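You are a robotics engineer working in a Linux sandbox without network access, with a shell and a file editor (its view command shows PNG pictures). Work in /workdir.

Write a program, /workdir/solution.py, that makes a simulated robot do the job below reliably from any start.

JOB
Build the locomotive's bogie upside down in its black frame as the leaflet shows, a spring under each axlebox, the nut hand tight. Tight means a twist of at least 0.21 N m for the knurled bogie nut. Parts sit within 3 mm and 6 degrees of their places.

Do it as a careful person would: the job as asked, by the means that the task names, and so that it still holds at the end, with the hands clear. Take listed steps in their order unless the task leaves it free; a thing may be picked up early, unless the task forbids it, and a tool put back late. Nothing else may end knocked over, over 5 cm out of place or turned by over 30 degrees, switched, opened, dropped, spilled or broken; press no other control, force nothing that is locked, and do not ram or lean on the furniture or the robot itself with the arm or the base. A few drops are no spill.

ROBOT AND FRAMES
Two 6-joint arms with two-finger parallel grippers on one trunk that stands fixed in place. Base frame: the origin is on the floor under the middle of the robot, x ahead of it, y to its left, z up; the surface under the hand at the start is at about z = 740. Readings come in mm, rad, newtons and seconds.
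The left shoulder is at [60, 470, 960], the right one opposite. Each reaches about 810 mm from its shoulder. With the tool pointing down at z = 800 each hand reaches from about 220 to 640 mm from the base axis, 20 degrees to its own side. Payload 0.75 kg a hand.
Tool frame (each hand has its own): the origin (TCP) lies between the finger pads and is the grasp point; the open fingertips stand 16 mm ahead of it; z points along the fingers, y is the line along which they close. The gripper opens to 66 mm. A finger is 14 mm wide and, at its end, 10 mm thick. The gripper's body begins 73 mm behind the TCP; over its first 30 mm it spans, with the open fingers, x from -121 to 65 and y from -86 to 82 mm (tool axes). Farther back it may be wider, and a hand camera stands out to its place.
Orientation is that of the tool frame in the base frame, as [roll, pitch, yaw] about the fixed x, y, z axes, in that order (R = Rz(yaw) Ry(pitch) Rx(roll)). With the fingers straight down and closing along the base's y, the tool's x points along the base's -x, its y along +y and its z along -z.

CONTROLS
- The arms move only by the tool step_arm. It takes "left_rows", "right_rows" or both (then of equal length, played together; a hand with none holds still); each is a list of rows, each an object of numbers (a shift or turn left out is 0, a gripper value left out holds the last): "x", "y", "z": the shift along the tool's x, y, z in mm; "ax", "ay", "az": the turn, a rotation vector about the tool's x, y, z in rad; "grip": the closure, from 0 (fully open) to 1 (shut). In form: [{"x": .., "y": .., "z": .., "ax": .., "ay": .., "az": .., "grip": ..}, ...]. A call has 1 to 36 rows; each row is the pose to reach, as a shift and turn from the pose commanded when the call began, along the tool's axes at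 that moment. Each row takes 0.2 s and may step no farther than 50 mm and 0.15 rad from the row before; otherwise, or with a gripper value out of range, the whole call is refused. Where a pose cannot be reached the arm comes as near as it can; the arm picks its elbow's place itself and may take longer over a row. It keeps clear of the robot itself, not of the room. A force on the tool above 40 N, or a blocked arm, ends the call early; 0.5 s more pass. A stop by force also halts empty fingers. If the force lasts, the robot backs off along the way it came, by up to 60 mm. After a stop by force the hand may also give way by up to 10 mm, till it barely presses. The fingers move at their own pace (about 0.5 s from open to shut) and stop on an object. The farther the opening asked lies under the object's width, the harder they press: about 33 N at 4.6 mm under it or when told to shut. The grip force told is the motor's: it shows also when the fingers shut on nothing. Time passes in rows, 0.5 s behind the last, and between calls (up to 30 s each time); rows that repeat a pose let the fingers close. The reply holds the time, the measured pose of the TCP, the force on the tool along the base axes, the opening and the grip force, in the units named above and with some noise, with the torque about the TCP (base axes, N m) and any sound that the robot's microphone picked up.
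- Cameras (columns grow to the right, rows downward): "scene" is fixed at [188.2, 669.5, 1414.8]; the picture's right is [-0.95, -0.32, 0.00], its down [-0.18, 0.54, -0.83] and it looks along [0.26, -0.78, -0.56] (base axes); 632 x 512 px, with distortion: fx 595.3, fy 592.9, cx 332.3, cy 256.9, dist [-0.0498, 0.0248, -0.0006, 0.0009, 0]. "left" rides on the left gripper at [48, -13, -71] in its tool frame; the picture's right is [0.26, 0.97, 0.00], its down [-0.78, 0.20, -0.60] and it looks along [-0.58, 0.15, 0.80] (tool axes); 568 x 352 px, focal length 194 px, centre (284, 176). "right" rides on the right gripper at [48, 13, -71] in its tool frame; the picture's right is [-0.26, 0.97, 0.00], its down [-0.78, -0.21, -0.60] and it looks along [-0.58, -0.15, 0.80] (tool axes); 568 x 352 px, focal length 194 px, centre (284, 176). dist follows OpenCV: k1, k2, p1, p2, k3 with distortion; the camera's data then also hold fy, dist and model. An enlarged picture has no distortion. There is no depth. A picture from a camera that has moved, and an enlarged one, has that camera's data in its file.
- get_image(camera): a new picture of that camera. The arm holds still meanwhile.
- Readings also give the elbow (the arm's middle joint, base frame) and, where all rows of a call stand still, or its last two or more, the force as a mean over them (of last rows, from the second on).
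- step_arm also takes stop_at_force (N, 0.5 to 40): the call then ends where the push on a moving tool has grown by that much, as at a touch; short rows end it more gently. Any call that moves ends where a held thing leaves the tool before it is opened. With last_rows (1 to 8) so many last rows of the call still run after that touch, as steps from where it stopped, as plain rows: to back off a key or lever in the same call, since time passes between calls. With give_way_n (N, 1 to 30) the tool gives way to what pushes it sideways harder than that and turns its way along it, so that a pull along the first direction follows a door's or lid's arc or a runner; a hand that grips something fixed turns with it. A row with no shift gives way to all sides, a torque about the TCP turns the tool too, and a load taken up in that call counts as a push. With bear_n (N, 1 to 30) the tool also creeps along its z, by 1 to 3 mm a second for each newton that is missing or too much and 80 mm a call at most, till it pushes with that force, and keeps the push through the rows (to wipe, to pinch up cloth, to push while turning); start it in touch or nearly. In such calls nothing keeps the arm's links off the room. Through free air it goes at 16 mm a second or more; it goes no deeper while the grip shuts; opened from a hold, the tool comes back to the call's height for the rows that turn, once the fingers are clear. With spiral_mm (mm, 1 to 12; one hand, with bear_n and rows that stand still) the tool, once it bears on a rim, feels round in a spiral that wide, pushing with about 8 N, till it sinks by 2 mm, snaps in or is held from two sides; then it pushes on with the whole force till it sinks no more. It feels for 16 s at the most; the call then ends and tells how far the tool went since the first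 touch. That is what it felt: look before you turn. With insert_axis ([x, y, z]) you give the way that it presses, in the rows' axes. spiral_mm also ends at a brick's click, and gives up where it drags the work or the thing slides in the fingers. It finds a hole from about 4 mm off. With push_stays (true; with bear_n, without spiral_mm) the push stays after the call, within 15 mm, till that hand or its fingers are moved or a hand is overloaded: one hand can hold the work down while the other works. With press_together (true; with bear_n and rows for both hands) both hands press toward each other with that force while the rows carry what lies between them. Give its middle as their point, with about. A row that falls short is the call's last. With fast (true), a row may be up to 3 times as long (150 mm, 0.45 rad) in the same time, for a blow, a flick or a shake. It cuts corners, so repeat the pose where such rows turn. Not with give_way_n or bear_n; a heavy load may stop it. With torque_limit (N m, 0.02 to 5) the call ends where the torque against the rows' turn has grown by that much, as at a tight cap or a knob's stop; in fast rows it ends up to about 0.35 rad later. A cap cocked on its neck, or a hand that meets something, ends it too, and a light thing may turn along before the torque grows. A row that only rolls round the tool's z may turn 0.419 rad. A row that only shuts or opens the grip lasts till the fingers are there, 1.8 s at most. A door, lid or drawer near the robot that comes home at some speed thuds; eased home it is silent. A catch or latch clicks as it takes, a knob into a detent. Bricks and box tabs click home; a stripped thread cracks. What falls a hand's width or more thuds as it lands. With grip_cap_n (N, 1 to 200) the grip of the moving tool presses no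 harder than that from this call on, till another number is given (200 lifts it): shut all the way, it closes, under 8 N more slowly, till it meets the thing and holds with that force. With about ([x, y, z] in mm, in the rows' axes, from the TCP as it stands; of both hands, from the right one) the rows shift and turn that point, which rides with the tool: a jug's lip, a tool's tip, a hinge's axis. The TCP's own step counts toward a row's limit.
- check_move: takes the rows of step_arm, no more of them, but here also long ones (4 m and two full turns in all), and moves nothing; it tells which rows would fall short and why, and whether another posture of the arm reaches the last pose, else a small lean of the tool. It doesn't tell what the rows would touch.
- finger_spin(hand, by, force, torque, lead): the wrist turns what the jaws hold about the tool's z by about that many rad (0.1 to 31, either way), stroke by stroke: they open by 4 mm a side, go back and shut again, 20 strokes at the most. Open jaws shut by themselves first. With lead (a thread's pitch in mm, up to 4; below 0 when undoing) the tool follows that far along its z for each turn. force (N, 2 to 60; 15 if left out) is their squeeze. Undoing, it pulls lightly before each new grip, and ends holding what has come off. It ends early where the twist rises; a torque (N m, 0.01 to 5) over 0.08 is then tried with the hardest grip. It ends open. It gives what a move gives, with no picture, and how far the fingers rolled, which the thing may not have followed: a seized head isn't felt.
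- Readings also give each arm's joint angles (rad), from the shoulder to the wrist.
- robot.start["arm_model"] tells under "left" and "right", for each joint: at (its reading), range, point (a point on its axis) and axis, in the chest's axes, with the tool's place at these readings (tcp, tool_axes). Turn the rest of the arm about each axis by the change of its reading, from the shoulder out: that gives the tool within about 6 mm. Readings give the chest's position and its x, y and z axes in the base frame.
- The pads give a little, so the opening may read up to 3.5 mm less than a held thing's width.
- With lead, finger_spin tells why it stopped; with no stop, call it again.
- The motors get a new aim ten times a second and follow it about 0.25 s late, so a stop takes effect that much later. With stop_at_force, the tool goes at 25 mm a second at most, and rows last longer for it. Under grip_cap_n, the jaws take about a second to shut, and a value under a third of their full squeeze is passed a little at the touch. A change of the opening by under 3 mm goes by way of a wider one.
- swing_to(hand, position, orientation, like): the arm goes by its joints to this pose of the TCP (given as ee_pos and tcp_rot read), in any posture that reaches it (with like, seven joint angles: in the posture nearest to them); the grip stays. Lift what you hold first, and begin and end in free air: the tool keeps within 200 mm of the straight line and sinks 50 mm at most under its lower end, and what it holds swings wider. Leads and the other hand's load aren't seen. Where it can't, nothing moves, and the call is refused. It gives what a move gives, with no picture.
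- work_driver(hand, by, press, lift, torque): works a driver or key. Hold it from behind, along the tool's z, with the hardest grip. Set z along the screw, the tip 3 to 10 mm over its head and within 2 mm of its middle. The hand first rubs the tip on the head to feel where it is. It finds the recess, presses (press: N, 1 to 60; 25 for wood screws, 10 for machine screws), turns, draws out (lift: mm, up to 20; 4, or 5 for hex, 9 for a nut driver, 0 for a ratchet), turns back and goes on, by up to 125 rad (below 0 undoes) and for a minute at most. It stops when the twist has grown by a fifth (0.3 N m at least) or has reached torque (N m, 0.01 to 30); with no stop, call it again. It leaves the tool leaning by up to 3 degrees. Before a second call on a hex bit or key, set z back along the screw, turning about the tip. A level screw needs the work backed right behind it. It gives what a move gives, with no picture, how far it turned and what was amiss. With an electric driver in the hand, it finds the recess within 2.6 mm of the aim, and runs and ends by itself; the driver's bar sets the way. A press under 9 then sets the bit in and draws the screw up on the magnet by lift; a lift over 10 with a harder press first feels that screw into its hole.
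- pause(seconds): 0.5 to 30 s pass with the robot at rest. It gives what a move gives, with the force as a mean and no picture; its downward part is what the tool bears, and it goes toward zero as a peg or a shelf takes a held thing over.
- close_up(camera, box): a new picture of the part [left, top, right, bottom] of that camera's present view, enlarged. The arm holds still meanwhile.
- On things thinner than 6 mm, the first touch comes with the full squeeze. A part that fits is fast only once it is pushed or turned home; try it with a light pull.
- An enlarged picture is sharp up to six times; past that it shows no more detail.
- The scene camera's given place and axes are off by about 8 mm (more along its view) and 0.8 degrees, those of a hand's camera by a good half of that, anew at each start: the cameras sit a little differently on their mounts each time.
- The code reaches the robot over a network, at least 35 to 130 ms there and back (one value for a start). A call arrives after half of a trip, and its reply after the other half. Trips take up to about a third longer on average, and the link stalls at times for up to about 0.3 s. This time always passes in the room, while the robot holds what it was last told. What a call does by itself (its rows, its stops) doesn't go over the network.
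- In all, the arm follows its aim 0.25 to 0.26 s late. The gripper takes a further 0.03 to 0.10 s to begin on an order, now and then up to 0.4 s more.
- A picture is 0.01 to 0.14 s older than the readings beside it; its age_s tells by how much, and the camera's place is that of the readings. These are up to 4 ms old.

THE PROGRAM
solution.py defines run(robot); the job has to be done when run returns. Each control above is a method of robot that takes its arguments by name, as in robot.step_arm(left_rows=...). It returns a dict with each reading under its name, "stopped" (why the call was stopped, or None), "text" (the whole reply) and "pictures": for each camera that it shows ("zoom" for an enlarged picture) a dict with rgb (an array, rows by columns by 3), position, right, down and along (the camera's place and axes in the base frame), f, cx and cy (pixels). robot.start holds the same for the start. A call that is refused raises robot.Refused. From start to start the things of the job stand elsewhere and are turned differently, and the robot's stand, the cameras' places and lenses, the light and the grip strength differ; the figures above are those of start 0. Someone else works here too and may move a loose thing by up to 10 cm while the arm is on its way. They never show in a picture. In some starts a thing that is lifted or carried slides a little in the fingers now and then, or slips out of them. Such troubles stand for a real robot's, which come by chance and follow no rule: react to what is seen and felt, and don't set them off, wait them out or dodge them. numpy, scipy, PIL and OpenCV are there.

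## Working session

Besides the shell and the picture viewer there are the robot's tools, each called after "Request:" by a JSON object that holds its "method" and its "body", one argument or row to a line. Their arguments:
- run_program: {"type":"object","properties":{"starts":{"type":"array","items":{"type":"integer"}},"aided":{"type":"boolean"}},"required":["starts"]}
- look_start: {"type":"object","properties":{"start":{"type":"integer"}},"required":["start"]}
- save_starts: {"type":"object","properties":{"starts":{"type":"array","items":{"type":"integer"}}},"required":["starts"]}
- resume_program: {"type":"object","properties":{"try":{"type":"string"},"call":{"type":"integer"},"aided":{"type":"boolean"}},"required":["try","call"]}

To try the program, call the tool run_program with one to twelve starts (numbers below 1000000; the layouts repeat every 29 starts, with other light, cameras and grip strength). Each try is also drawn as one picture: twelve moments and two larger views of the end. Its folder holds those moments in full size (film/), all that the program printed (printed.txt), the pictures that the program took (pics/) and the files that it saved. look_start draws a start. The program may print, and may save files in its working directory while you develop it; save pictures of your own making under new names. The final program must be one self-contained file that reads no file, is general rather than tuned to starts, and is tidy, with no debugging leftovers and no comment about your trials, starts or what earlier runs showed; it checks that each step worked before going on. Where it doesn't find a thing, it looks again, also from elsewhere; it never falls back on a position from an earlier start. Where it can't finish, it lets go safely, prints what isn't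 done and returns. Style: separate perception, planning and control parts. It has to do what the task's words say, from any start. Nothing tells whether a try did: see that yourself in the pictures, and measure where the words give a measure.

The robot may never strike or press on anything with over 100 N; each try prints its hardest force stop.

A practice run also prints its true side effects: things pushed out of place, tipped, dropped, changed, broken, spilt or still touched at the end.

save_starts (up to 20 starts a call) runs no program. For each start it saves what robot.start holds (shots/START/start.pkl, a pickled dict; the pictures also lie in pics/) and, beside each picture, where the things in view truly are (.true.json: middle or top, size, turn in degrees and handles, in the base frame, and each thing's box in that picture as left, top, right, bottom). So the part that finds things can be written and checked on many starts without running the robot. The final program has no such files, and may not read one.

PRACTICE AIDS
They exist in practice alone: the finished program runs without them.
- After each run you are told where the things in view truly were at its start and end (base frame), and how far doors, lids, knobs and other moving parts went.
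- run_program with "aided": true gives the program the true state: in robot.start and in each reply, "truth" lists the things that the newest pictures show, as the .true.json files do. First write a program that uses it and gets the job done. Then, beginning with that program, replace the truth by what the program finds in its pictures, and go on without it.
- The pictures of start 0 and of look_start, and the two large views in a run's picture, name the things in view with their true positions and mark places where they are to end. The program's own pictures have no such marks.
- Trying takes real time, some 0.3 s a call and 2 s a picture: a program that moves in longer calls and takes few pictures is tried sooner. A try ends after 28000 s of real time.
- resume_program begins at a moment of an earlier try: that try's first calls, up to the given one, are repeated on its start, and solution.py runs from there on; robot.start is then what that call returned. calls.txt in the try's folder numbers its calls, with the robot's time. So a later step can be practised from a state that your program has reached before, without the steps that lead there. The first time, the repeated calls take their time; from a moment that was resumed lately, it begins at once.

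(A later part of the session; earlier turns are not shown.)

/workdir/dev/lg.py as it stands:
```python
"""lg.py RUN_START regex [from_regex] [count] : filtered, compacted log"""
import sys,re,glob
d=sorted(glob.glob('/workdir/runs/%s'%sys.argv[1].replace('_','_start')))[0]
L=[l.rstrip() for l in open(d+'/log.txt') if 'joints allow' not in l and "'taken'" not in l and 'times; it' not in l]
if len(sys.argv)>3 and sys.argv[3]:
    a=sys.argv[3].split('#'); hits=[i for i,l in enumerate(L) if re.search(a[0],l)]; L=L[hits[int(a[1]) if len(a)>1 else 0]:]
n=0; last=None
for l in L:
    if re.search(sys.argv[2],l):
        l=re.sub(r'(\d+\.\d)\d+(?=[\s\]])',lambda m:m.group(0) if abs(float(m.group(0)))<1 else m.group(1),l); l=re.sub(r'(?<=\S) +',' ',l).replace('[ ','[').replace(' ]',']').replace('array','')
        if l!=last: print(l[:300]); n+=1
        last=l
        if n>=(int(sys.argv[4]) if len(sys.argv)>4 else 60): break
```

```bash
cd /workdir && cat src/f_room.py; python3 dev/lg.py 055_51 '.' 'PLAN wheel set right seat .598' 50 | cut -c1-200
```

```text
# ======================================================================================
# Planning: room for the hand
# ======================================================================================

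FAR, PLATFORM_FRONT, PLATFORM_TOP = 10.0, 174.0, 865.0
HAND_BOXES = [((-120, -28, -150), (-56, 28, -92)), ((-56, -14, -140), (-30, 14, -116)), ((26, -24, -102), (67, 24, -72)),
              ((-29, -84, -115), (29, 84, -74)), ((-40, -40, -215), (32, 40, -115))]


def skin_of(low, high, spacing):
    """Points all over the faces of a box."""
    axes = [np.linspace(a, b, 2 + int((b - a) / spacing)) for a, b in zip(low, high)]
    points = np.stack(np.meshgrid(*axes), -1).reshape(-1, 3)
    return points[(np.isclose(points, low) | np.isclose(points, high)).any(1)]


def hand_skin():
    """Points on the shut hand; for each, the way it goes as the hand opens and the extra room it needs."""
    pad = [skin_of((-7, 0, z), (7, 10, z), 4.9) for z in (16, 12, 8, 3, -3, -9, -16, -24, -34)]
    pad = [ring[(np.abs(ring[:, 0]) > 6) | (np.abs(ring[:, 1] - 5) > 4)] for ring in pad]
    blade = [skin_of((x0, y0, z), (x1, y1, z), 16) for z, x0, x1, y0, y1 in (
        (-8, -10, 13.5, 2.4, 12.6), (-16, -12.7, 15, 3.2, 16.3), (-24, -15.6, 16.7, 4, 19.9), (-32, -18.5, 18.2, 4.9, 23.5),
        (-40, -21.3, 19.8, 5.7, 27), (-50, -25, 28, 6.5, 32), (-62, -27, 24, 6.5, 32))]
    groups = [(np.vstack(points) * (1, side, 1), side, room) for points, room in ((pad, 0), (blade, -1)) for side in (1, -1)]
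    for low, high in HAND_BOXES:
        fine, coarse = skin_of(low, high, 14), skin_of(low, high, 26)
        groups.append((np.vstack([fine[fine[:, 2] > -80], coarse[(coarse[:, 2] <= -80) & (coarse[:, 2] > low[2])]]), 0, 3))
    return tuple(np.concatenate(column) for column in zip(*[
        (points, np.full(len(points), side), np.full(len(points), room)) for points, side, room in groups]))


SKIN, SKIN_SIDE, SKIN_ROOM = hand_skin()
FINGER_SKIN, BODY_SKIN = np.flatnonzero(SKIN_SIDE), np.flatnonzero(SKIN_SIDE == 0)
PAD_EDGES = (SKIN_ROOM == 0) & (np.abs(SKIN[:, 0]) > 6) & (np.abs(np.abs(SKIN[:, 1]) - 5) > 4)
PAD_CORNERS = np.flatnonzero(PAD_EDGES & np.isin(SKIN[:, 2], (TIP, 3, -16)))
OUTERMOST = np.r_[np.flatnonzero(PAD_EDGES & (SKIN[:, 2] == TIP)), BODY_SKIN[ConvexHull(SKIN[BODY_SKIN]).vertices]]


def hand_points(tools, gaps, which=slice(None)):
    """The skin of the hand at each of the poses and openings, as [pose, point, axis]."""
    spread_by = (tools[:, :3, 1] * np.reshape(gaps, (-1, 1)) / 2)[:, None] * SKIN_SIDE[which, None]
    return SKIN[which] @ tools[:, :3, :3].transpose(0, 2, 1) + tools[:, None, :3, 3] + spread_by


def platform_gap(tools):
    """How far the hand stays ahead of the robot's platform or above it."""
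    x, z = (tools[..., axis, :3] @ SKIN[OUTERMOST].T + tools[..., axis, 3:] for axis in (0, 2))
    return np.maximum(x - PLATFORM_FRONT, z - PLATFORM_TOP).min(-1)


@functools.lru_cache(maxsize=None)
def field_of(shape):
    """The distances from the shape, up to FAR, on a grid: its corner, its cell and its values."""
    cell, low = 0.75 if shape.radius < 30 else 1.5, shape.low - FAR
    values = np.full(((shape.high + FAR - low) / cell).astype(int) + 3, FAR, np.float32)
    for hull, planes in zip(shape.hulls, shape.planes):
        block = tuple(slice(int(a / cell), int(b / cell) + 2) for a, b in zip(hull.min(0) - shape.low, hull.max(0) + FAR - low))
        x, y, z = (axis * cell + corner for axis, corner in zip(np.ogrid[block], low))
        height = functools.reduce(np.maximum, (a * x + b * y + c * z + d for a, b, c, d in planes))
        values[block] = np.minimum(values[block], height)
    return low, cell, values


def raised(tools, height):
    tools = np.array(tools)
    tools[..., 2, 3] += height
    return tools


def backed(tools, distance):
    return tools @ pose(-distance * EZ)


class Room:
    """The ground and the bodies (shape, pose) that the hand has to keep clear of."""

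    TRAVEL_MARGIN, TRAVEL_SLOPE, TRAVEL_FLOOR = 16.0, 0.7, TABLE + 100

    def __init__(self, ground, bodies):
        self.ground, self.bodies = ground, [(FIXTURES, ground.board)] + bodies

    def with_body(self, shape, place):
        return Room(self.ground, self.bodies[1:] + [(shape, place)])

    def distances(self, points):
        """Each point's distance from the bodies, the board's sides and the clutter, up to FAR."""
        gaps = np.minimum(points[:, 2] - at(self.ground.canopy, points), FAR)
        low = np.flatnonzero(points[:, 2] < TABLE + BOARD_HEIGHT)
        gaps[low] = np.minimum(gaps[low], self.ground.beyond_board(points[low]))
        low = np.flatnonzero(points[:, 2] < at(self.skyline, points))
        x, y, z = points[low].T
        for shape, place in self.bodies:
            box = apply(place, shape.box_corners)
            (x0, y0, _), (x1, y1, z1) = box.min(0) - FAR, box.max(0) + FAR
            near = low[(x > x0) & (x < x1) & (y > y0) & (y < y1) & (z < z1)]
            if len(near):
                corner, cell, values = field_of(shape)
                cells = (apply(inverse(place), points[near]) - corner) / cell
                gaps[near] = np.minimum(gaps[near], map_coordinates(values, cells.T, order=1, cval=FAR))
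        return gaps

    def clearance(self, tools, gaps, which=slice(None)):
        """How far the hand stays from everything but the ground under it, for each pose and opening."""
        if len(tools) > 1 and len(tools) * len(SKIN_ROOM[which]) > 100000:
            halves = zip(np.array_split(tools, 2), np.array_split(gaps, 2))
            return np.concatenate([self.clearance(*half, which) for half in halves])
        points = hand_points(tools, gaps, which)
        return (self.distances(points.reshape(-1, 3)).reshape(points.shape[:2]) - SKIN_ROOM[which]).min(1)

    def height(self, tools, gaps):
        """How high the hand stands over the table or the board."""
        points = hand_points(tools, gaps, OUTERMOST)
        return (points[..., 2] - self.ground.level(points) - SKIN_ROOM[OUTERMOST]).min(1)

    def tops(self):
        """A map of the bodies' heights (zero where there is none)."""
        tops = np.zeros(GRID.shape[:2], np.float32)
        hulls = [apply(place, hull) for shape, place in self.bodies for hull in shape.hulls]
        for hull in sorted(hulls, key=lambda hull: hull[:, 2].max()):
            cells = ((hull[:, 1::-1] - GRID_LOW[::-1]) / CELL).round().astype(np.int32)
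            cv2.fillConvexPoly(tops, cv2.convexHull(cells), float(hull[:, 2].max()))
        return tops

    def skyline(self):
        """A map of the height above which no body is near."""
        return cv2.dilate(self.tops, np.ones((round(2 * FAR / CELL) + 1,) * 2)) + FAR

    def ceiling(self):
        """A map of the least height to travel at."""
        tops = np.maximum(np.maximum(self.tops, self.ground.canopy), TABLE + 28).astype(np.float32)
        return cv2.dilate(tops, disc(self.TRAVEL_MARGIN / CELL)) + self.TRAVEL_MARGIN

    def free(self):
        """A map of the distance to the nearest thing or edge."""
        bare = (self.ground.room > 0) & (self.tops == 0) & (np.abs(self.ground.beyond_board(GRID)) > CELL)
        return cv2.distanceTransform(bare.astype(np.uint8), cv2.DIST_L2, 3) * CELL

    def lack(self, tools, gap, load=None, floor=0.0):
        """By how much each pose is too low to travel at; load holds points in the tool's axes."""
        points = hand_points(tools, gap)
        if load is not None:
            points = np.concatenate([points, load @ tools[:, :3, :3].transpose(0, 2, 1) + tools[:, None, :3, 3]], 1)
        return (np.maximum(at(self.ceiling, points), np.reshape(floor, (-1, 1))) - points[..., 2]).max(1)

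    def route(self, chain, start, goal, gap, load=None, higher=0.0):
        """Poses from the start up, over all that stands in the way or may have been put there, and down to the goal."""
        way = np.array([start] + chain.sweep(start, goal))
        along = np.cumsum(np.r_[0, np.linalg.norm(np.diff(way[:, :2, 3], axis=0), axis=1)])
        lifted, floor = way, (self.TRAVEL_FLOOR + higher) * (np.minimum(along, along[-1] - along) > 30)
        for _ in range(2):
            least = lifted[:, 2, 3] + self.lack(lifted, gap, load, floor)
            heights = (least - self.TRAVEL_SLOPE * np.abs(along[:, None] - along)).max(1)
            heights = np.maximum(heights, lifted[:, 2, 3])
            lifted = np.array([chain.within_reach(tool) for tool in raised(way, heights - way[:, 2, 3])])
        return line(start, lifted[0]) + list(lifted[1:]) + line(lifted[-1], goal)

    def hoisting(self, chain, start, gap, load, weight):
        """Stages of poses that bring in a load which is too heavy for the shoulder where it is.

        The elbow lifts it and the wrist tucks it under the forearm; only then does the shoulder
        rise and the elbow bend. These two never work against each other, which would read as a blow.
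        """
        first, best = chain.joints(start), None
        most_lift = max(first[2] - CRANK - 0.22, 0)
        for lift in np.unique(np.minimum(np.arange(0, 0.6, 0.08), most_lift)):
            wrists = [backed(chain.tool(q), HAND)[:3, 3] for q in (first, first - lift * np.eye(6)[2])]
            lifted = chain.joints(shifted(start, wrists[1] - wrists[0]))
            for swivel, bend, roll in itertools.product((0, -0.5, 0.5, -0.9, 0.9), (1.0, 1.5, 1.85, 2.12), (0, -0.7, 0.7)):
                tucked = np.r_[lifted[:3], swivel, max(bend, lifted[4]), np.clip(lifted[5] + roll, -2.8, 2.8)]
                cost = 10 * max(overload(tucked, weight), 0) + leverage(tucked) + 0.3 * np.abs(tucked - lifted).sum()
                if best is None or cost < best[0]:
                    tools = np.array([chain.tool(q) for q in np.linspace(lifted, tucked, 7)])
                    cost += max(self.lack(tools, gap, load).max(), 0) ** 2 / 30
                    if best is None or cost < best[0]:
                        best = cost, lifted, tucked
        _, lifted, tucked = best
        risen = tucked - vec(0, 0.33, 0.04, 0, 0, 0)
        stations = [first, lifted, tucked, risen, risen + vec(0, 0.02, 0.45, 0, -0.3, 0)]
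        return [[chain.tool(q) for q in np.linspace(a, b, 13)[1:]] for a, b in zip(stations, stations[1:])]Traceback (most recent call last):
  File "/workdir/dev/lg.py", line 6, in <module>
    a=sys.argv[3].split('#'); hits=[i for i,l in enumerate(L) if re.search(a[0],l)]; L=L[hits[int(a[1]) if len(a)>1 else 0]:]
                                                                                         ~~~~^^^^^^^^^^^^^^^^^^^^^^^^^^^^^^
IndexError: list index out of range
```

```bash
cd /workdir && python3 dev/lg.py 055_51 '.' 'DRAGGED parts' 75 | cut -c1-200
```

```text
  DRAGGED parts board [-25.1 -14.5 0.] [-31.9 -10.0 -0.]
      rows 538 right 2 [412.2 -44.0 766.2] 20.5
      rows 539 right 7 [409.0 -47.6 803.0] 20.5
      rows 540 right 19 [423.3 -39.0 986.1] 20.5
    view 133 f 194
  board 0.93 201 [-0.85 3.6 -0.04 -0.14 -0.01 1.2]
PLAN wheel set right seat [598.4 0.63 790.0] [485.6 -315.9 793.7] cost 6.5 lean [49.2 22.2] 13.0 27.0 33.0 [-0. 0. 6.] t 868.9 cpu 113.6
      rows 542 right 2 [423.3 -38.8 986.4] 12.9
      rows 543 right 19 [481.7 -316.4 853.5] 12.9
    view 134 f 194
  frame 0.74 1052 [-0.38 -0.01 -0.1 0.03 -0.06 -0.39] z 744.06
      rows 545 right 2 [480.8 -315.7 853.2] 38.6
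      rows 546 right 27 [593.9 -14. 872.4] 38.6
    view 135 f 270
  sight 0.74 False [599.4 1.6 789.5] [1. 1.0 -0.47]
  adapt [1. 1.0 -0.47 -0. -0.28 0.02] [1.6] 14.51
      rows 548 right 2 [594.2 -13.7 871.3] 26.5
      rows 549 right 9 [593.6 -7.9 800.2] 26.5
      rows 550 right 2 [596.9 -3.7 797.2] 26.5
    ease [3.4 5.7 -5.] [0.1 1.5 -3.8] [-5.5, -5.3, 5.3] 0
      rows 551 right 2 [598.3 -3.2 794.7] 26.5
    ease [0.1 1.5 -3.8] [-1.3 1. -1.2] [-8.2, -6.6, 5.6] 0
      rows 552 right 2 [598.5 -3.2 794.5] 26.5
    ease [-1.3 1. -1.2] [-1.5 1. -1.0] [-4.9, -4.4, 6.4] 1
      rows 553 right 2 [598.5 -3. 794.5] 26.5
    ease [-1.5 1. -1.0] [-1.4 0.8 -1.0] [-8.1, -6.8, 5.6] 2
      rows 554 right 2 [598.8 0.57 799.3] 14.6
  grip 1.0 14.6 13.0 [1.7 2.7 5.8 0.22 -3.5 -1.5]
      rows 555 right 2 [599.2 0.73 799.7] 13.9
      rows 556 right 2 [600.1 1.1 801.4] 12.8
      rows 557 right 2 [599.6 2.1 807.4] 12.8
    heave [-0.33 -1.4 2.2] [-1.3, -0.2, -9.5]
      rows 558 right 2 [597.7 2.1 809.1] 12.8
    heave [1.5 -1.4 0.58] [-1.0, -1.4, -10.9]
      rows 559 right 25 [613.5 14.3 874.4] 12.8
  hoist [613.5 14.3 874.4] [0.69 1.1 0.54 0.29 0.76 0.59] 2.3 [21.1, 17.0, -19.5]
  !! 560 step_arm stopped in row 6 (right hand): the force on the tool passed its limit at 40 {}
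      rows 560 right 31 STOP [601.3 10.6 867.9] 12.8
      rows 561 right 12 [599.7 9.7 865.7] 12.8
  hoist [599.7 9.7 865.7] [0.69 1.1 0.5 0.27 0.88 0.59] 2.2 [-1.3, -0.5, -9.4]
  !! 562 step_arm stopped in row 3 (right hand): the force on the tool passed its limit at 40 {}
      rows 562 right 35 STOP [596.2 8.1 860.3] 12.8
      rows 563 right 12 [596.3 7.6 862.9] 12.8
  hoist [596.3 7.6 862.9] [0.69 1.1 0.48 0.25 0.92 0.61] 2.2 [-4.2, -4.2, -9.4]
  !! 564 step_arm stopped in row 3 (right hand): the force on the tool passed its limit at 40 {}
      rows 564 right 36 STOP [594.2 5.1 860.3] 12.8
      rows 565 right 13 [593.9 5.7 864.1] 12.8
  hoist [593.9 5.7 864.1] [0.69 1.1 0.46 0.24 0.96 0.63] 2.2 [8.0, 7.0, -9.7]
  !! 566 step_arm stopped in row 3 (right hand): the force on the tool passed its limit at 40 {}
      rows 566 right 36 STOP [592.9 3.9 862.1] 12.8
      rows 567 right 12 [590.0 2.3 859.2] 12.8
  hoist [590.0 2.3 859.2] [0.69 1.1 0.45 0.23 1. 0.65] 2.1 [1.3, 1.2, -8.3]
  !! 568 step_arm stopped in row 3 (right hand): the force on the tool passed its limit at 40 {}
      rows 568 right 36 STOP [586.9 -0.06 852.9] 12.8
TROUBLE the arm was stopped on its way
  !! 569 step_arm stopped in row 6 (right hand): the force on the tool passed its limit at 40 {}
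      rows 569 right 11 STOP [586.3 -1.1 854.1] 12.8
TROUBLE stopped in row 6 (right hand): the force on the tool passed its limit at 40 N (the readings are from after the stop); the commanded pose is now the measured one
  !! 570 step_arm stopped in row 4 (right hand): the force on the tool passed its limit at 40 {}
      rows 570 right 15 STOP [585.6 -3.1 852.4] 12.8
TROUBLE stopped in row 4 (right hand): the force on the tool passed its limit at 40 N (the readings are from after the stop); the commanded pose is now the measured one
  LEAVE wheel set
      rows 571 right 4 [585.7 -2.1 843.7] 12.8
      rows 572 right 2 [586.0 -3.0 838.4] 12.8
    ease [0. 0. -4.] [-0.35 0.89 -8.7] [2.6, 1.7, -0.4] 0
      rows 573 right 2 [584.8 -1.6 832.8] 12.8
    ease [-0.35 0.89 -4.] [0.91 -0.49 -3.0] [-2.1, -2.2, 0.3] 0
      rows 574 right 2 [585.8 -1.8 831.0] 12.8
    ease [0.91 -0.49 -3.0] [-0.15 -0.35 -1.3] [10.6, 7.4, 3.1] 0
      rows 575 right 2 [586.8 -2.1 830.7] 12.8
    ease [-0.15 -0.35 -1.3] [-1.1 0. -0.96] [14.5, 10.6, 4.4] 0
      rows 576 right 2 [587.1 -2.5 830.4] 12.8
    ease [-1.1 0. -0.96] [-1.4 0.33 -0.65] [2.8, 2.0, 1.7] 0
      rows 577 right 2 [587.1 -3.9 829.3] 12.8
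      rows 578 right 2 [580.8 -1.2 816.8] 27.3
```

```bash
cd /workdir && for f in /tmp/sens/*.txt; do echo $f; grep -E '\[(spring|axlebox|wheel set|keep plate|washer|nut|LOOP)' $f | cut -c1-260; done; head -3 /tmp/sens/8,0.txt | cut -c1-500
```

```text
/tmp/sens/5,-8.txt
/tmp/sens/5,8.txt
/tmp/sens/8,0.txt
0 19s 21 moves Rwh(502,66)>(336,-192) c3.7 l46/14 w13;
1 17s 21 moves 
2 35s 23 moves Rke(537,-47)>(624,-464) c3.5 l7/7 w12; Lwh(556,171)>(432,176) c2.2 l26/22 w13;
```

```bash
cd /workdir && for d in runs/05[0-5]_*; do if grep -q hoist $d/log.txt; then echo "== $d"; python3 dev/lg.py $(basename $d | sed 's/start//') 'hoist|STOP .*\] 1[23]\.' | grep -v stroke | cut -c1-110 | awk '/hoist/{printf "%s | ", $0; n++} /STOP/{printf "STOP | "} END{print ""}' | sed 's/  hoist //g' | cut -c1-900; fi; done
```

```text
== runs/050_start1
[561.3 62.5 882.9] [-0.7 0.91 0.75 0.01 1.0 -0.72] 1.3 [-9.4, 7.5, -8.7] | [360.3 124.7 918.9] [-0.7 0.94 0.75 -0.47 2.1 -0.74] -0.04 [-17.0, 13.7, -4.6] | [354.4 127.6 1080.8] [-0.71 0.6 0.71 -0.47 2.1 -0.74] -1.1 [8.7, -7.9, -5.4] | [334.7 128.9 949.0] [-0.71 0.62 1.1 -0.47 1.8 -0.73] -1.1 [1.1, -0.9, -0.1] | [430.3 153.2 894.4] [1. 1. 0.68 0.02 0.72 -1.3] 2.0 [2.8, 5.7, -11.2] | STOP | [423.0 142.2 877.9] [1. 1. 0.7 0.03 0.79 -1.3] 1.9 [-7.7, -11.4, -2.9] | [221.0 -27.1 896.6] [1. 1.0 0.68 0.58 2.1 -1.3] 0.1 [-4.4, -7.2, -5.6] | [217.8 -32. 1056.3] [1. 0.65 0.71 0.57 2.1 -1.3] -0.93 [8.9, 13.7, -3.0] | [203.3 -40.1 923.7] [0.99 0.69 1.1 0.57 1.8 -1.3] -0.9 [2.2, 3.3, -1.2] | [407.2 72.0 863.7] [1.0 0.85 0.98 -0.3 0.93 -0.57] 1.0 [1.8, 2.6, -12.8] | [353.9 -105.2 882.6] [1.0 0.86 0.97 -0.42 1.9 -0.57] -0.33 [-5.6, -10.0, -3.8] | [356.4 -103.0 1051.2] [1.0 0.5 0.96 -0.42 1.8 -0.57] -1.3
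== runs/050_start3
[464.4 104.6 886.2] [0.81 1.0 0.64 0.69 0.92 2.1] 1.9 [-0.2, -0.3, -10.7] | [283.4 -34.5 923.3] [0.81 1.0 0.64 0.95 2.1 1.4] 0.28 [-16.1, -16.2, -2.3] | [272.5 -39.0 1090.] [0.81 0.73 0.59 0.96 2.1 1.4] -0.63 [17.2, 18.1, 0.0] | [265.1 -26.2 964.8] [0.81 0.74 1.0 0.94 1.8 1.4] -0.54 [0.4, 0.3, 0.2] | [514.2 26.8 877.7] [0.77 0.91 0.84 0.27 0.87 -2.4] 1.4 [1.7, 1.8, -10.4] | [373.8 -162.3 900.1] [0.76 0.9 0.83 0.04 2.1 -2.4] -0.29 [11.4, 12.1, -8.5] | [371.6 -161.8 1046.9] [0.76 0.57 0.81 0.05 2.1 -2.4] -1.2 [11.9, 11.2, -2.6] | [348.8 -183.7 912.8] [0.77 0.61 1.2 0.05 1.8 -2.4] -1.4 [1.1, -0.4, 0.7] | 
== runs/050_start5
[510.0 -30.4 889.8] [0.75 0.89 0.76 0.14 1.1 0.77] 1.2 [-11.5, -10.0, -7.6] | [389.6 -168.1 904.6] [0.75 0.92 0.77 0.03 2.1 0.77] -0.12 [-1.7, -0.5, -3.5] | [389.1 -165.9 1065.2] [0.75 0.59 0.71 0.04 2.1 0.77] -1.1 [12.4, 13.0, -2.6] | [370.4 -184.2 931.4] [0.75 0.6 1.1 0.03 1.8 0.77] -1.2 [1.1, 1.0, 0.2] | [559.3 128.5 837.8] [-0.62 0.98 0.73 0.1 1.3 -0.29] 1.1 [3.7, -3.0, -12.1] | [386.1 140.5 910.9] [-0.62 0.97 0.73 -0.44 2.1 -0.99] -0.02 [2.9, -2.1, -6.0] | [385.0 142.1 1061.8] [-0.62 0.65 0.7 -0.44 2.1 -0.99] -0.92 [4.1, -4.0, -8.3] | [362.5 143.9 929.3] [-0.62 0.67 1.1 -0.44 1.8 -0.99] -1.0 [2.4, -1.5, -1.6] | 
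== runs/050_start9
[561.8 -2.3 843.3] [0.56 1.1 0.72 0.91 0.96 -1.4] 1.8 [0.8, 2.1, -11.9] | [380.6 -114.5 889.9] [0.56 1.1 0.71 0.86 2.1 -2.1] 0.21 [10.1, 7.1, -8.3] | [382.7 -111.0 1044.9] [0.56 0.8 0.66 0.87 2.1 -2.1] -0.33 [4.0, 2.5, -9.8] | [364.7 -103.4 922.7] [0.56 0.81 1.1 0.87 1.8 -2.1] -0.54 [2.4, 1.0, 0.1] | [641.7 202.9 869.8] [-0.53 0.99 0.66 0.35 1.2 -0.41] 1.4 [-5.0, 2.7, -10.4] | [456.6 231.2 879.2] [-0.53 1.0 0.65 -0.05 2.1 -0.4] 0.17 [-9.8, 5.7, -3.5] | [461.7 228.9 1046.1] [-0.53 0.66 0.63 -0.05 2.1 -0.41] -0.77 [23.8, -13.5, 3.4] | [440.1 240.7 908.8] [-0.53 0.69 1.0 -0.05 1.8 -0.41] -0.81 [2.1, -0.8, 0.7] | [473.9 -7.1 850.4] [0.82 0.91 0.85 0.06 1.1 0.79] 1.0 [0.3, -0.8, -10.9] | [357.4 -153.3 895.8] [0.82 0.9 0.86 -0.03 2.1 0.79] -0.32 [17.9, 19.3, -8.4] | [360.3 -149. 1044.9] [0.82 0.58 0.81 -0.03 2.1 0.79] -1.2 [7.8, 8.3, -6.3] | [339.3 -175.3 911.3] [0.81 0.61 1.2 -0.03 1.8 0.79] 
== runs/051_start11
[554.3 56.9 853.9] [-0.67 0.95 0.78 -0.07 1.0 -0.71] 1.3 [5.2, -4.3, -11.1] | [328.8 76.1 956.6] [-0.67 0.94 0.76 -0.94 2.1 -1.4] -0.04 [7.7, -5.6, -6.0] | [312.7 90.6 1107.1] [-0.67 0.62 0.74 -0.94 2.1 -1.4] -1.1 [16.7, -13.2, -0.6] | [302.8 75.3 982.4] [-0.67 0.64 1.1 -0.94 1.8 -1.4] -1.0 [0.9, -0.5, 1.0] | [403.8 46.4 848.6] [1.0 0.86 0.97 -0.24 0.98 -0.16] 0.97 [-0.6, -0.5, -10.6] | [374.0 -116.4 889.5] [1.0 0.86 0.96 -0.53 1.8 -0.15] -0.19 [1.9, 5.4, -9.4] | [376.7 -116.9 1047.2] [1.0 0.54 0.92 -0.54 1.8 -0.16] -1.1 [5.3, 8.0, -7.0] | [360.5 -147.5 908.8] [1.0 0.56 1.3 -0.53 1.5 -0.15] -1.4 [0.6, 0.5, -0.5] | [402.0 47.1 848.4] [1.0 0.86 0.98 -0.24 0.98 -0.17] 0.96 [1.6, 1.9, -11.4] | [370.7 -119.4 880.4] [1.0 0.88 0.96 -0.53 1.8 -0.17] -0.2 [-6.5, -11.2, -2.8] | [377.4 -114.7 1045.9] [1.0 0.54 0.92 -0.53 1.8 -0.17] -1.1 [3.5, 6.2, -9.1] | [358.8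 -148.7 908.6] [1.0 0.56 1.3 -0.53 1.
== runs/051_start12
[520.7 83.9 896.2] [0.78 1. 0.71 0.54 0.73 0.61] 2.0 [-0.1, 0.5, -10.9] | [321.5 -85.6 898.4] [0.78 0.99 0.72 0.55 2.1 -0.09] 0.03 [3.4, 4.4, -6.7] | [323.2 -84.4 1051.6] [0.78 0.68 0.67 0.55 2.1 -0.09] -0.8 [11.7, 10.6, -4.7] | [300.4 -92.0 921.2] [0.78 0.7 1.1 0.54 1.8 -0.09] -0.92 [2.3, 1.1, -0.2] | [668.4 324.1 893.5] [-0.02 1.0 0.55 -0.72 1.4 0.36] 1.3 [24.5, -0.5, -13.9] | STOP | [646.9 317.8 899.4] [-0.02 1.0 0.54 -0.75 1.5 0.35] 1.1 [-12.7, -0.9, -4.2] | [538.6 315.9 950.3] [-0.02 1.0 0.53 -0.96 2.1 -0.36] 0.36 [4.5, -1.0, -2.4] | [516.7 318.3 1117.4] [-0.01 0.7 0.52 -0.96 2.1 -0.34] -0.82 [11.7, -0.2, -6.2] | [533.2 298.3 993.6] [-0.02 0.73 0.96 -0.96 1.8 -0.35] -0.44 [2.7, 0.5, -0.9] | 
== runs/051_start2
[421.8 136.5 871.2] [1.1 0.96 0.87 -0.56 0.66 -0.45] 1.7 [0.1, -1.9, -10.2] | [368.1 -123.3 929.1] [1.1 0.95 0.87 -0.82 2.1 -0.44] -0.2 [1.4, 2.3, -10.7] | [366.5 -130.9 1074.5] [1.1 0.64 0.83 -0.83 2.1 -0.45] -1.0 [4.7, 9.6, -7.2] | [377.6 -148.9 952.0] [1.1 0.66 1.2 -0.83 1.8 -0.44] -1.2 [-0.2, 1.0, -0.6] | [567.9 52.2 873.8] [-0.63 0.87 0.94 -0.29 0.85 -0.48] 1.2 [-0.6, 0.6, -10.8] | [364.7 71.3 942.1] [-0.63 0.86 0.95 -0.86 1.8 -0.5] -0.13 [-2.1, 0.9, -5.2] | [353.5 79.0 1102.0] [-0.63 0.55 0.9 -0.85 1.8 -0.49] -1.1 [10.2, -8.2, -5.8] | [342.9 80.1 959.5] [-0.63 0.56 1.3 -0.85 1.5 -0.48] -1.3 [3.6, -2.4, -0.7] | [414.4 44.3 846.9] [1. 0.87 0.95 -0.14 1.0 -0.24] 0.95 [2.4, 2.9, -11.5] | [384.8 -116.2 887.7] [0.99 0.87 0.93 -0.43 1.8 -0.25] -0.18 [5.5, 10.4, -9.7] | [385.7 -115.9 1051.6] [0.99 0.54 0.9 -0.43 1.8 -0.25] -1.1 [2.4, 3.0, -10.5] | [374.9 -142.4 913.7] [0.99 0.57 1.3 -0.44 
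== runs/051_start8
[566.1 76.1 917.2] [0.8 1.0 0.56 0.27 0.62 0.74] 2.3 [-6.3, -7.0, -6.8] | [490.4 -228.6 911.0] [0.81 1.1 0.56 -0.93 2.1 0.71] 0.46 [-11.7, -13.8, -5.1] | [483.6 -236.9 1084.5] [0.81 0.75 0.56 -0.92 2.0 0.73] -0.48 [4.8, 4.4, -8.8] | [499.9 -245.9 958.2] [0.8 0.78 1.0 -0.92 1.7 0.73] -0.31 [2.6, 3.3, -0.5] | [422.0 39.6 854.5] [0.98 0.94 0.77 -0.03 1.1 -0.12] 1.2 [-0.5, -1.5, -10.4] | [322.5 -104.1 885.8] [0.98 0.96 0.76 -0.06 2.0 -0.12] -0.01 [-4.2, -5.7, -4.2] | [325.6 -101.7 1044.3] [0.98 0.63 0.74 -0.07 2.0 -0.11] -0.92 [3.8, 5.9, -7.9] | [307.4 -127.2 912.7] [0.98 0.64 1.2 -0.07 1.7 -0.11] -1.1 [0.8, 1.5, -0.3] | 
== runs/052_start0
[509.7 89.8 902.8] [0.82 0.99 0.72 0.46 0.71 0.6] 1.9 [-3.2, -1.8, -9.4] | [314.4 -87.2 901.8] [0.81 0.98 0.74 0.46 2.1 -0.11] 0.01 [-4.1, -3.8, -6.0] | [315.4 -83.0 1052.8] [0.82 0.68 0.68 0.46 2.1 -0.11] -0.76 [3.8, 5.0, -8.5] | [292.1 -92.3 923.2] [0.82 0.69 1.1 0.46 1.8 -0.11] -0.95 [-2.9, -3.0, -2.5] | [360.0 59.7 847.2] [1.1 0.86 0.96 -0.17 1.0 -0.73] 0.88 [1.3, 3.0, -10.3] | [270.0 -65.3 867.7] [1.1 0.86 0.96 -0.05 1.8 -0.73] -0.28 [7.9, 15.0, -9.4] | [275.8 -51.6 1028.5] [1.1 0.54 0.91 -0.05 1.8 -0.73] -1.1 [2.3, 5.4, -8.4] | [255.4 -93.8 890.8] [1.1 0.56 1.3 -0.05 1.5 -0.72] -1.5 [-0.5, 1.0, -0.9] | 
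== runs/052_start14
[556.6 77.0 890.0] [0.78 1.0 0.59 0.34 0.68 0.66] 2.3 [6.0, 5.6, -12.9] | STOP | [548.8 47.0 867.6] [0.78 1.0 0.56 0.17 0.88 0.68] 2.1 [-1.5, -2.2, -0.5] | [496.3 -226.8 911.0] [0.78 1.1 0.58 -0.88 2.1 0.7] 0.42 [12.0, 12.0, -6.8] | [487.3 -235.8 1087.5] [0.78 0.73 0.58 -0.88 2.1 0.7] -0.56 [4.8, 4.5, -8.7] | [509.6 -240.9 962.9] [0.78 0.78 0.97 -0.9 1.8 0.67] -0.28 [-1.4, -1.0, -0.5] | [435.4 141.6 865.3] [1.1 1.0 0.72 -0.5 0.7 -0.85] 2.0 [7.7, 12.6, -12.0] | STOP | [437.5 14.6 843.5] [1.1 1.0 0.73 -0.67 1.3 -0.85] 1.2 [-6.2, -16.0, -1.9] | [385.7 -116.2 915.9] [1.1 1.0 0.72 -0.9 2.1 -0.86] 0.17 [-8.1, -16.8, -2.1] | [382.6 -123.3 1071.0] [1.1 0.71 0.71 -0.9 2.1 -0.85] -0.69 [8.4, 16.3, -5.1] | [395.9 -135.9 945.5] [1.1 0.74 1.1 -0.89 1.8 -0.87] -0.71 [-1.3, -1.6, -0.7] | 
== runs/053_start14
[552.9 82.4 903.1] [0.81 1.0 0.59 0.27 0.66 0.75] 2.3 [0.1, 0.1, -10.5] | STOP | [547.6 70.5 886.4] [0.81 1.0 0.6 0.21 0.74 0.75] 2.2 [2.8, 2.6, 0.3] | [488.9 -219.9 924.3] [0.81 1.0 0.6 -0.89 2.1 0.76] 0.36 [2.1, 1.8, -5.7] | [477.0 -231.6 1090.7] [0.81 0.71 0.61 -0.89 2.1 0.77] -0.67 [5.5, 4.6, -9.1] | [498.3 -238.0 966.4] [0.8 0.75 1.0 -0.89 1.8 0.75] -0.44 [1.3, 1.5, -0.3] | [385.4 62. 848.4] [1.0 0.89 0.91 -0.24 1.0 -0.26] 1.0 [2.5, 3.5, -12.1] | [361.2 -92.4 887.5] [1.0 0.88 0.9 -0.51 1.8 -0.26] -0.09 [6.9, 14.0, -9.5] | [362.5 -91.3 1054.4] [1.0 0.55 0.88 -0.51 1.8 -0.26] -1.0 [6.2, 13.5, -5.7] | [352.1 -117.3 913.3] [1.1 0.59 1.3 -0.51 1.5 -0.25] -1.2 [-0.5, 0.1, 0.4] | 
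== runs/053_start15
[618.2 57.8 873.9] [-0.57 0.97 0.76 -0.28 0.84 -0.51] 1.7 [-0.3, -1.4, -12.8] | [369.7 103.7 945.7] [-0.57 0.97 0.75 -0.93 2.1 -1.2] 0.01 [17.3, -10.8, -6.3] | [356.0 114.0 1098.3] [-0.57 0.65 0.71 -0.93 2.1 -1.2] -1.0 [1.4, -1.7, -9.9] | [347.1 99.6 971.0] [-0.57 0.67 1.1 -0.92 1.8 -1.2] -0.96 [-1.1, -0.2, -1.1] | [475.2 -10.9 851.8] [0.74 0.85 1. 0.41 1. 1.5] 0.88 [-1.3, -0.9, -11.0] | [340.8 -101.1 876.6] [0.74 0.87 0.99 0.48 1.8 1.5] -0.29 [-14.8, -12.7, -3.2] | [345.2 -96.2 1041.4] [0.74 0.52 0.97 0.48 1.8 1.5] -1.2 [6.0, 6.2, -7.8] | [315.2 -117.3 904.3] [0.74 0.56 1.4 0.48 1.5 1.5] -1.5 [-0.1, 1.1, 0.5] | [673.6 189.7 886.1] [-0.36 0.87 0.91 -0.29 0.81 1.4] 1.3 [-1.8, 0.6, -11.1] | [465.9 211.8 894.1] [-0.36 0.86 0.92 -0.53 1.8 1.4] -0.16 [13.3, -5.4, -5.6] | [468. 211.5 1058.3] [-0.36 0.54 0.88 -0.53 1.8 1.4] -1.1 [2.6, -1.1, -10.4] | [438.8 219.8 917.3] [-0.36 0.56 1.3 -0.53 1.5
== runs/053_start16
[587.6 119.3 888.] [-0.62 0.85 0.85 0.12 1.0 -0.46] 1.1 [-10.4, 7.8, -6.3] | [363.6 149.7 922.7] [-0.62 0.89 0.86 -0.53 2.1 -0.48] -0.28 [-1.1, 1.2, -2.8] | [358.5 153.8 1075.4] [-0.62 0.55 0.82 -0.54 2.0 -0.48] -1.3 [5.2, -4.0, -10.2] | [332.6 157.2 948.5] [-0.62 0.57 1.2 -0.54 1.7 -0.48] -1.5 [3.1, -2.4, 0.3] | [633.5 248.6 872.1] [-0.33 0.87 0.85 -0.12 1.1 0.2] 1.0 [-10.7, 3.8, -8.4] | [484.8 219.7 897.4] [-0.34 0.89 0.83 -0.54 1.8 0.21] 0.13 [-22.0, 7.7, -4.9] | [483.1 219.5 1070.5] [-0.34 0.56 0.8 -0.54 1.8 0.21] -0.94 [16.0, -5.7, -2.0] | [459.0 224.4 928.4] [-0.34 0.58 1.2 -0.54 1.5 0.21] -1.0 [1.9, -0.3, -0.7] | 
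== runs/053_start18
[671.9 178.5 930.6] [-0.45 0.88 0.73 -0.04 0.93 -1.0] 1.5 [-13.2, 5.5, -8.9] | [472.8 280.1 915.5] [-0.45 0.91 0.74 0.02 2.1 -1.0] -0.07 [-9.9, 5.3, -3.3] | [468.0 281.8 1076.7] [-0.45 0.57 0.69 0.02 2.1 -1.0] -1.1 [8.8, -3.8, -8.5] | [451.8 291.1 941.6] [-0.45 0.6 1.1 0.02 1.7 -1.0] -1.1 [6.4, -3.5, -0.7] | 
== runs/053_start19
[518.0 79.3 905.9] [0.81 0.96 0.77 0.48 0.65 0.61] 1.9 [-7.5, -7.0, -9.0] | [319.7 -92.6 896.5] [0.81 0.99 0.75 0.48 2.1 -0.09] 0.04 [-14.6, -15.1, -3.2] | [318. -90.1 1054.5] [0.82 0.66 0.71 0.49 2.0 -0.09] -0.81 [7.6, 9.6, -6.3] | [295.6 -100.5 924.9] [0.81 0.67 1.1 0.48 1.7 -0.1] -1.0 [2.0, 2.2, 0.1] | [361.9 45.5 851.5] [1.0 0.92 0.8 0.02 1.2 -0.33] 1.0 [1.1, -0.6, -11.1] | [290.2 -88.7 895.7] [1.0 0.93 0.78 -0.02 2.0 -0.32] -0.1 [-4.9, -9.1, -1.9] | [289.3 -88.2 1052.5] [1.0 0.59 0.76 -0.02 2.0 -0.32] -1.1 [5.3, 8.6, -6.8] | [275.9 -113.9 920.5] [1.0 0.62 1.2 -0.02 1.7 -0.32] -1.2 [-1.1, 0.9, 0.1] | 
== runs/054_start22
STOP | STOP | STOP | STOP | STOP | STOP | STOP | STOP | STOP | STOP | STOP | STOP | STOP | STOP | STOP | STOP | [601.2 155.8 877.9] [-0.52 0.81 0.97 -0.1 0.98 0.91] 0.9 [25.3, -15.2, -20.6] | [466.7 248.1 889.8] [-0.53 0.81 0.96 0.02 1.8 0.9] -0.32 [8.2, -4.5, -4.1] | [464.1 250.1 1061.8] [-0.53 0.44 0.95 0.03 1.8 0.91] -1.5 [4.5, -2.2, -10.2] | [437.8 264.1 920.9] [-0.53 0.48 1.3 0.03 1.5 0.91] -1.7 [-2.2, 0.9, -1.6] | [589.3 31.4 868.0] [-0.52 1.1 0.56 -0.88 1.0 1.3] 1.9 [13.9, -8.5, -10.6] | [419.9 128.6 887.3] [-0.52 1.1 0.54 -0.87 2.1 2.0] 0.49 [-5.0, 2.6, -2.8] | [415.1 129.2 1060.4] [-0.52 0.8 0.57 -0.86 2.0 2.0] -0.26 [25.1, -11.3, -1.3] | [410. 111.3 932.4] [-0.52 0.85 0.98 -0.87 1.8 2.0] -0.14 [3.5, -1.2, -0.3] | [457.2 14.4 849.2] [0.98 0.95 0.79 -0.32 1.1 -0.59] 1.1 [3.3, 4.1, -12.3] | [329.8 -114.6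 894.8] [0.98 0.94 0.78 -0.18 2.1 -0.59] -0.17 [4.3, 7.4, -6.5] | [331.8 -110.
== runs/054_start23
[439.6 13.6 852.1] [0.92 0.83 1. -0.07 1.0 -0.87] 0.79 [1.1, 0.2, -11.9] | [332.6 -109.9 863.9] [0.92 0.84 1. -0.01 1.8 -0.88] -0.4 [0.3, 0.2, -2.1] | [338.1 -101.9 1026.3] [0.92 0.51 0.97 -0.01 1.8 -0.88] -1.3 [3.6, 2.9, -9.2] | [311.4 -139.6 888.6] [0.91 0.53 1.4 -0.01 1.5 -0.88] -1.7 [1.9, 1.1, 0.5] | STOP | STOP | STOP | STOP | STOP | STOP | STOP | STOP | STOP | STOP | STOP | STOP | STOP | STOP | STOP | STOP | STOP | [550.6 91.1 895.7] [-0.71 0.76 1.0 0.12 0.98 -0.75] 0.73 [1.2, -0.9, -12.7] | [461.3 142.2 877.7] [-0.71 0.77 0.99 0.03 1.5 -0.75] 0.0 [-8.7, 6.8, -3.8] | [461.7 141.6 1065.9] [-0.71 0.43 0.96 0.03 1.5 -0.75] -1.1 [7.0, -4.8, -6.8] | [434.6 162.8 915.6] [-0.71 0.46 1.4 0.03 1.2 -0.75] -1.3 [1.5, -1.1, 0.3] | [442.6 14.4 850.5] [0.91 0.84 0.98 -0.06 1.0 -0.92] 0.84 [1.6, 3.4, -12.5] | [338.8 -106.9 861.7] [0.91 0.86 0.97 -0.01 1.8 -0.93] -0.31 [-1.6, -1.5, -2.3] | [344.4 
== runs/055_start46
[459.0 109.1 889.4] [0.84 1.0 0.62 0.61 0.92 2.0] 1.9 [-4.8, -3.5, -10.1] | [445.0 102.5 879.3] [0.84 1.0 0.64 0.63 0.99 2.0] 1.8 [5.8, 4.5, -1.1] | [282.2 -27.7 929.4] [0.84 1.0 0.63 0.88 2.1 1.3] 0.33 [3.8, 5.1, -3.7] | [267.7 -41.6 1095.6] [0.84 0.69 0.65 0.86 2.1 1.3] -0.72 [13.9, 15.0, -2.7] | [263.1 -23.2 970.7] [0.84 0.73 1.0 0.87 1.8 1.3] -0.54 [1.5, 1.1, -0.1] | 
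== runs/055_start49
[563.4 76.2 925.8] [0.77 1.0 0.6 0.41 0.61 0.69] 2.2 [-21.7, -19.7, -4.3] | [493.0 -234.1 914.1] [0.77 1.0 0.61 -0.83 2.0 0.68] 0.38 [8.1, 7.8, -6.0] | [485.3 -240.5 1091.8] [0.77 0.75 0.53 -0.85 2.1 0.67] -0.51 [22.4, 22.2, 3.2] | [501.9 -247.3 960.2] [0.77 0.76 1.0 -0.84 1.7 0.69] -0.39 [3.9, 4.6, -2.1] | [406.2 47.0 857.4] [1.0 0.83 0.97 -0.15 0.97 -0.25] 0.94 [-4.3, -7.1, -8.4] | [373.7 -123.3 881.8] [1.0 0.85 0.98 -0.44 1.8 -0.26] -0.25 [0.9, 1.1, -3.1] | [377. -117.0 1049.9] [1.0 0.52 0.93 -0.45 1.8 -0.26] -1.2 [6.6, 11.5, -6.7] | [362.5 -147.5 913.2] [1.0 0.54 1.3 -0.45 1.5 -0.25] -1.4 [0.3, 1.1, 1.0] | 
== runs/055_start50
[516.7 81.2 889.4] [0.78 1. 0.73 0.52 0.72 0.66] 1.9 [7.8, 7.7, -13.9] | [291.5 -49.3 943.6] [0.78 0.98 0.72 0.9 2.1 0.66] 0.07 [14.2, 13.6, -9.0] | [278.8 -59.7 1092.7] [0.78 0.66 0.71 0.9 2.1 0.65] -0.94 [2.9, 4.9, -8.2] | [267.4 -46.8 967.1] [0.78 0.7 1.1 0.9 1.8 0.66] -0.83 [1.5, -0.1, -0.7] | 
== runs/055_start51
[623.8 151.7 878.9] [-0.53 0.94 0.7 -0. 1.1 0.82] 1.4 [-9.9, 5.8, -9.1] | [422.4 176.3 912.4] [-0.54 0.97 0.71 -0.46 2.1 0.81] 0.05 [-14.2, 9.1, -3.3] | [419.9 181. 1075.0] [-0.53 0.63 0.68 -0.47 2.1 0.82] -0.97 [6.7, -3.1, -7.5] | [400.7 176.0 945.6] [-0.54 0.65 1.1 -0.46 1.8 0.82] -1.0 [1.6, -0.6, 1.1] | [458.0 19.8 870.9] [0.96 0.89 0.85 -0.22 1.1 2.4] 1.0 [1.8, 2.7, -12.4] | [358.6 -94.7 881.1] [0.95 0.88 0.86 -0.18 1.8 2.4] -0.07 [12.2, 15.7, -6.5] | [363.1 -89.5 1048.9] [0.95 0.56 0.8 -0.18 1.9 2.4] -0.98 [2.6, 3.6, -10.8] | [341.2 -118.2 907.3] [0.95 0.57 1.2 -0.18 1.5 2.4] -1.2 [1.5, 2.3, 0.2] | [613.5 14.3 874.4] [0.69 1.1 0.54 0.29 0.76 0.59] 2.3 [21.1, 17.0, -19.5] | STOP | [599.7 9.7 865.7] [0.69 1.1 0.5 0.27 0.88 0.59] 2.2 [-1.3, -0.5, -9.4] | STOP | [596.3 7.6 862.9] [0.69 1.1 0.48 0.25 0.92 0.61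] 2.2 [-4.2, -4.2, -9.4] | STOP | [593.9 5.7 864.1] [0.69 1.1 0.46 0.24 0.96 0.
== runs/055_start53
[566.9 35.2 893.5] [0.67 1.0 0.67 0.56 0.82 0.53] 2.0 [2.9, 2.8, -11.7] | STOP | [551.6 30.5 884.1] [0.67 1.0 0.67 0.55 0.91 0.53] 1.8 [-4.7, -4.8, -1.0] | [341.7 -69.9 933.7] [0.67 1.0 0.67 0.89 2.1 0.52] 0.19 [5.4, 4.3, -4.0] | [327.8 -82.0 1095.1] [0.67 0.67 0.68 0.89 2.1 0.51] -0.86 [12.9, 10.7, -4.1] | [322.9 -63.3 971.0] [0.67 0.71 1.0 0.89 1.8 0.51] -0.69 [0.6, -0.6, 1.1] | [611.9 162.0 900.1] [-0.49 0.84 0.83 -0.09 1.1 2.5] 1.0 [-11.4, 5.8, -9.0] | [447.3 159.8 912.5] [-0.49 0.86 0.83 -0.52 1.8 2.5] 0.04 [-6.3, 2.7, -3.3] | [440.0 164.0 1087.6] [-0.49 0.52 0.8 -0.52 1.8 2.5] -1.1 [2.0, -1.8, -11.3] | [426.1 167.4 946.1] [-0.49 0.55 1.2 -0.52 1.5 2.5] -1.1 [2.8, -1.7, -0.7] | 
== runs/055_start54
[515.5 26.3 907.2] [0.77 0.88 0.78 0.28 0.92 -2.3] 1.4 [-9.7, -10.4, -9.2] | [378.8 -157.6 900.2] [0.77 0.91 0.79 0.05 2.1 -2.3] -0.17 [-3.2, -4.0, -3.6] | [378.5 -158.9 1061.2] [0.77 0.58 0.74 0.05 2.1 -2.3] -1.2 [2.9, 3.3, -8.4] | [359.1 -173.4 927.5] [0.78 0.59 1.2 0.05 1.8 -2.3] -1.3 [2.3, 1.9, 0.6] | [400.8 24.5 852.9] [1.0 0.87 0.9 -0.18 1.1 -0.13] 0.87 [-2.5, -5.0, -9.7] | [298.5 -66.1 862.4] [1.0 0.89 0.89 0.05 1.8 -0.13] -0.07 [-6.9, -11.1, -3.3] | [305.1 -55.9 1031.9] [1.0 0.55 0.85 0.05 1.8 -0.13] -1.0 [2.7, 5.3, -9.2] | [283.9 -90.6 894.1] [1.0 0.57 1.3 0.05 1.5 -0.12] -1.3 [1.8, 1.9, 0.4] | 
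== runs/055_start55
[522.4 82.7 889.7] [0.78 1.0 0.66 0.51 0.81 0.55] 2.0 [7.3, 6.9, -14.3] | STOP | [505.0 73.8 875.2] [0.78 1.0 0.67 0.5 0.91 0.48] 1.8 [5.3, 5.4, -1.1] | [299.4 -42.2 932.6] [0.78 1.0 0.66 0.92 2.1 -0.22] 0.19 [-5.5, -5.2, -3.8] | [289.5 -55.8 1093.3] [0.78 0.69 0.65 0.91 2.1 -0.24] -0.84 [3.3, 4.7, -10.5] | [279.5 -37.0 969.1] [0.78 0.71 1.0 0.91 1.8 -0.23] -0.72 [2.6, 2.1, -0.3] | [371.5 46.5 850.2] [1.1 0.89 0.87 -0.23 1.2 -0.22] 0.85 [3.9, 6.1, -11.6] | [275.7 -47.2 868.7] [1.1 0.88 0.87 0. 1.9 -0.22] -0.12 [6.5, 12.2, -6.6] | [280.0 -37.7 1033.8] [1.1 0.55 0.85 0.01 1.8 -0.22] -1.0 [1.4, 2.0, -10.8] | [262.2 -69.0 894.7] [1.1 0.59 1.2 0. 1.6 -0.21] -1.2 [1.0, 1.9, 0.3] | 
== runs/055_start56
[616.4 59.7 904.6] [-0.58 0.93 0.73 -0.23 0.87 -0.59] 1.7 [-0.4, 0.0, -9.4] | [442.3 217.8 896.5] [-0.58 0.96 0.7 0.01 2.1 -0.6] 0.03 [-5.8, 3.9, -2.9] | [441.4 217.7 1057.2] [-0.58 0.62 0.69 0.01 2.1 -0.6] -0.98 [6.8, -4.9, -6.6] | [421.8 230.9 924.0] [-0.58 0.64 1.1 0.01 1.8 -0.6] -1.0 [0.7, -0.9, -0.4] | [508.4 -2.6 886.3] [0.83 0.92 0.72 -0.07 1.1 -0.47] 1.3 [-8.2, -7.7, -8.5] | [308.6 -75.8 913.8] [0.83 0.95 0.73 0.54 2.1 -0.47] 0.03 [1.3, 0.0, -3.0] | [301.6 -80.3 1078.1] [0.83 0.62 0.67 0.54 2.1 -0.48] -1.0 [4.1, 4.6, -9.3] | [287.3 -82.4 946.4] [0.83 0.64 1.1 0.54 1.8 -0.48] -1.0 [0.2, -0.2, -2.0] | [614.2 -30.9 878.8] [0.53 1.0 0.73 0.73 0.78 0.28] 1.9 [-0.7, -0.4, -8.6] | [386.8 -117.2 913.4] [0.54 1.0 0.71 0.94 2.1 -0.41] 0.21 [4.0, 3.0, -3.4] | [379.5 -121.6 1074.1] [0.54 0.71 0.69 0.94 2.1 -0.42] -0.66 [2.7, 1.8, -10.7] | [366. -108.3 951.9] [0.54 0.73 1.1 0.94 1.8 -0.42] -0
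== runs/055_start57
[560.0 72.2 901.3] [0.78 1.0 0.66 0.39 0.58 -2.4] 2.2 [-6.6, -6.7, -3.7] | [305.1 -50.2 906.9] [0.78 1.0 0.68 0.9 2.0 -1.7] 0.33 [2.9, 4.2, -4.9] | [300.6 -54.0 1077.9] [0.78 0.74 0.63 0.89 2.0 -1.7] -0.46 [2.2, 3.1, -9.2] | [288.3 -42.1 950.4] [0.78 0.76 1.0 0.89 1.7 -1.7] -0.47 [5.1, 3.6, -1.1] | [407.7 36.6 850.4] [1.0 0.82 1.0 -0.23 0.93 -0.19] 0.84 [-1.3, -1.5, -11.7] | [372.8 -129.6 885.4] [1.0 0.84 1.0 -0.51 1.8 -0.2] -0.32 [-3.3, -6.0, -2.2] | [374.9 -124.4 1046.7] [1.0 0.51 0.98 -0.51 1.8 -0.2] -1.2 [2.9, 3.2, -9.8] | [359.7 -160.0 910.4] [1.0 0.53 1.4 -0.51 1.4 -0.2] -1.6 [1.1, 1.5, -0.1] | 
```

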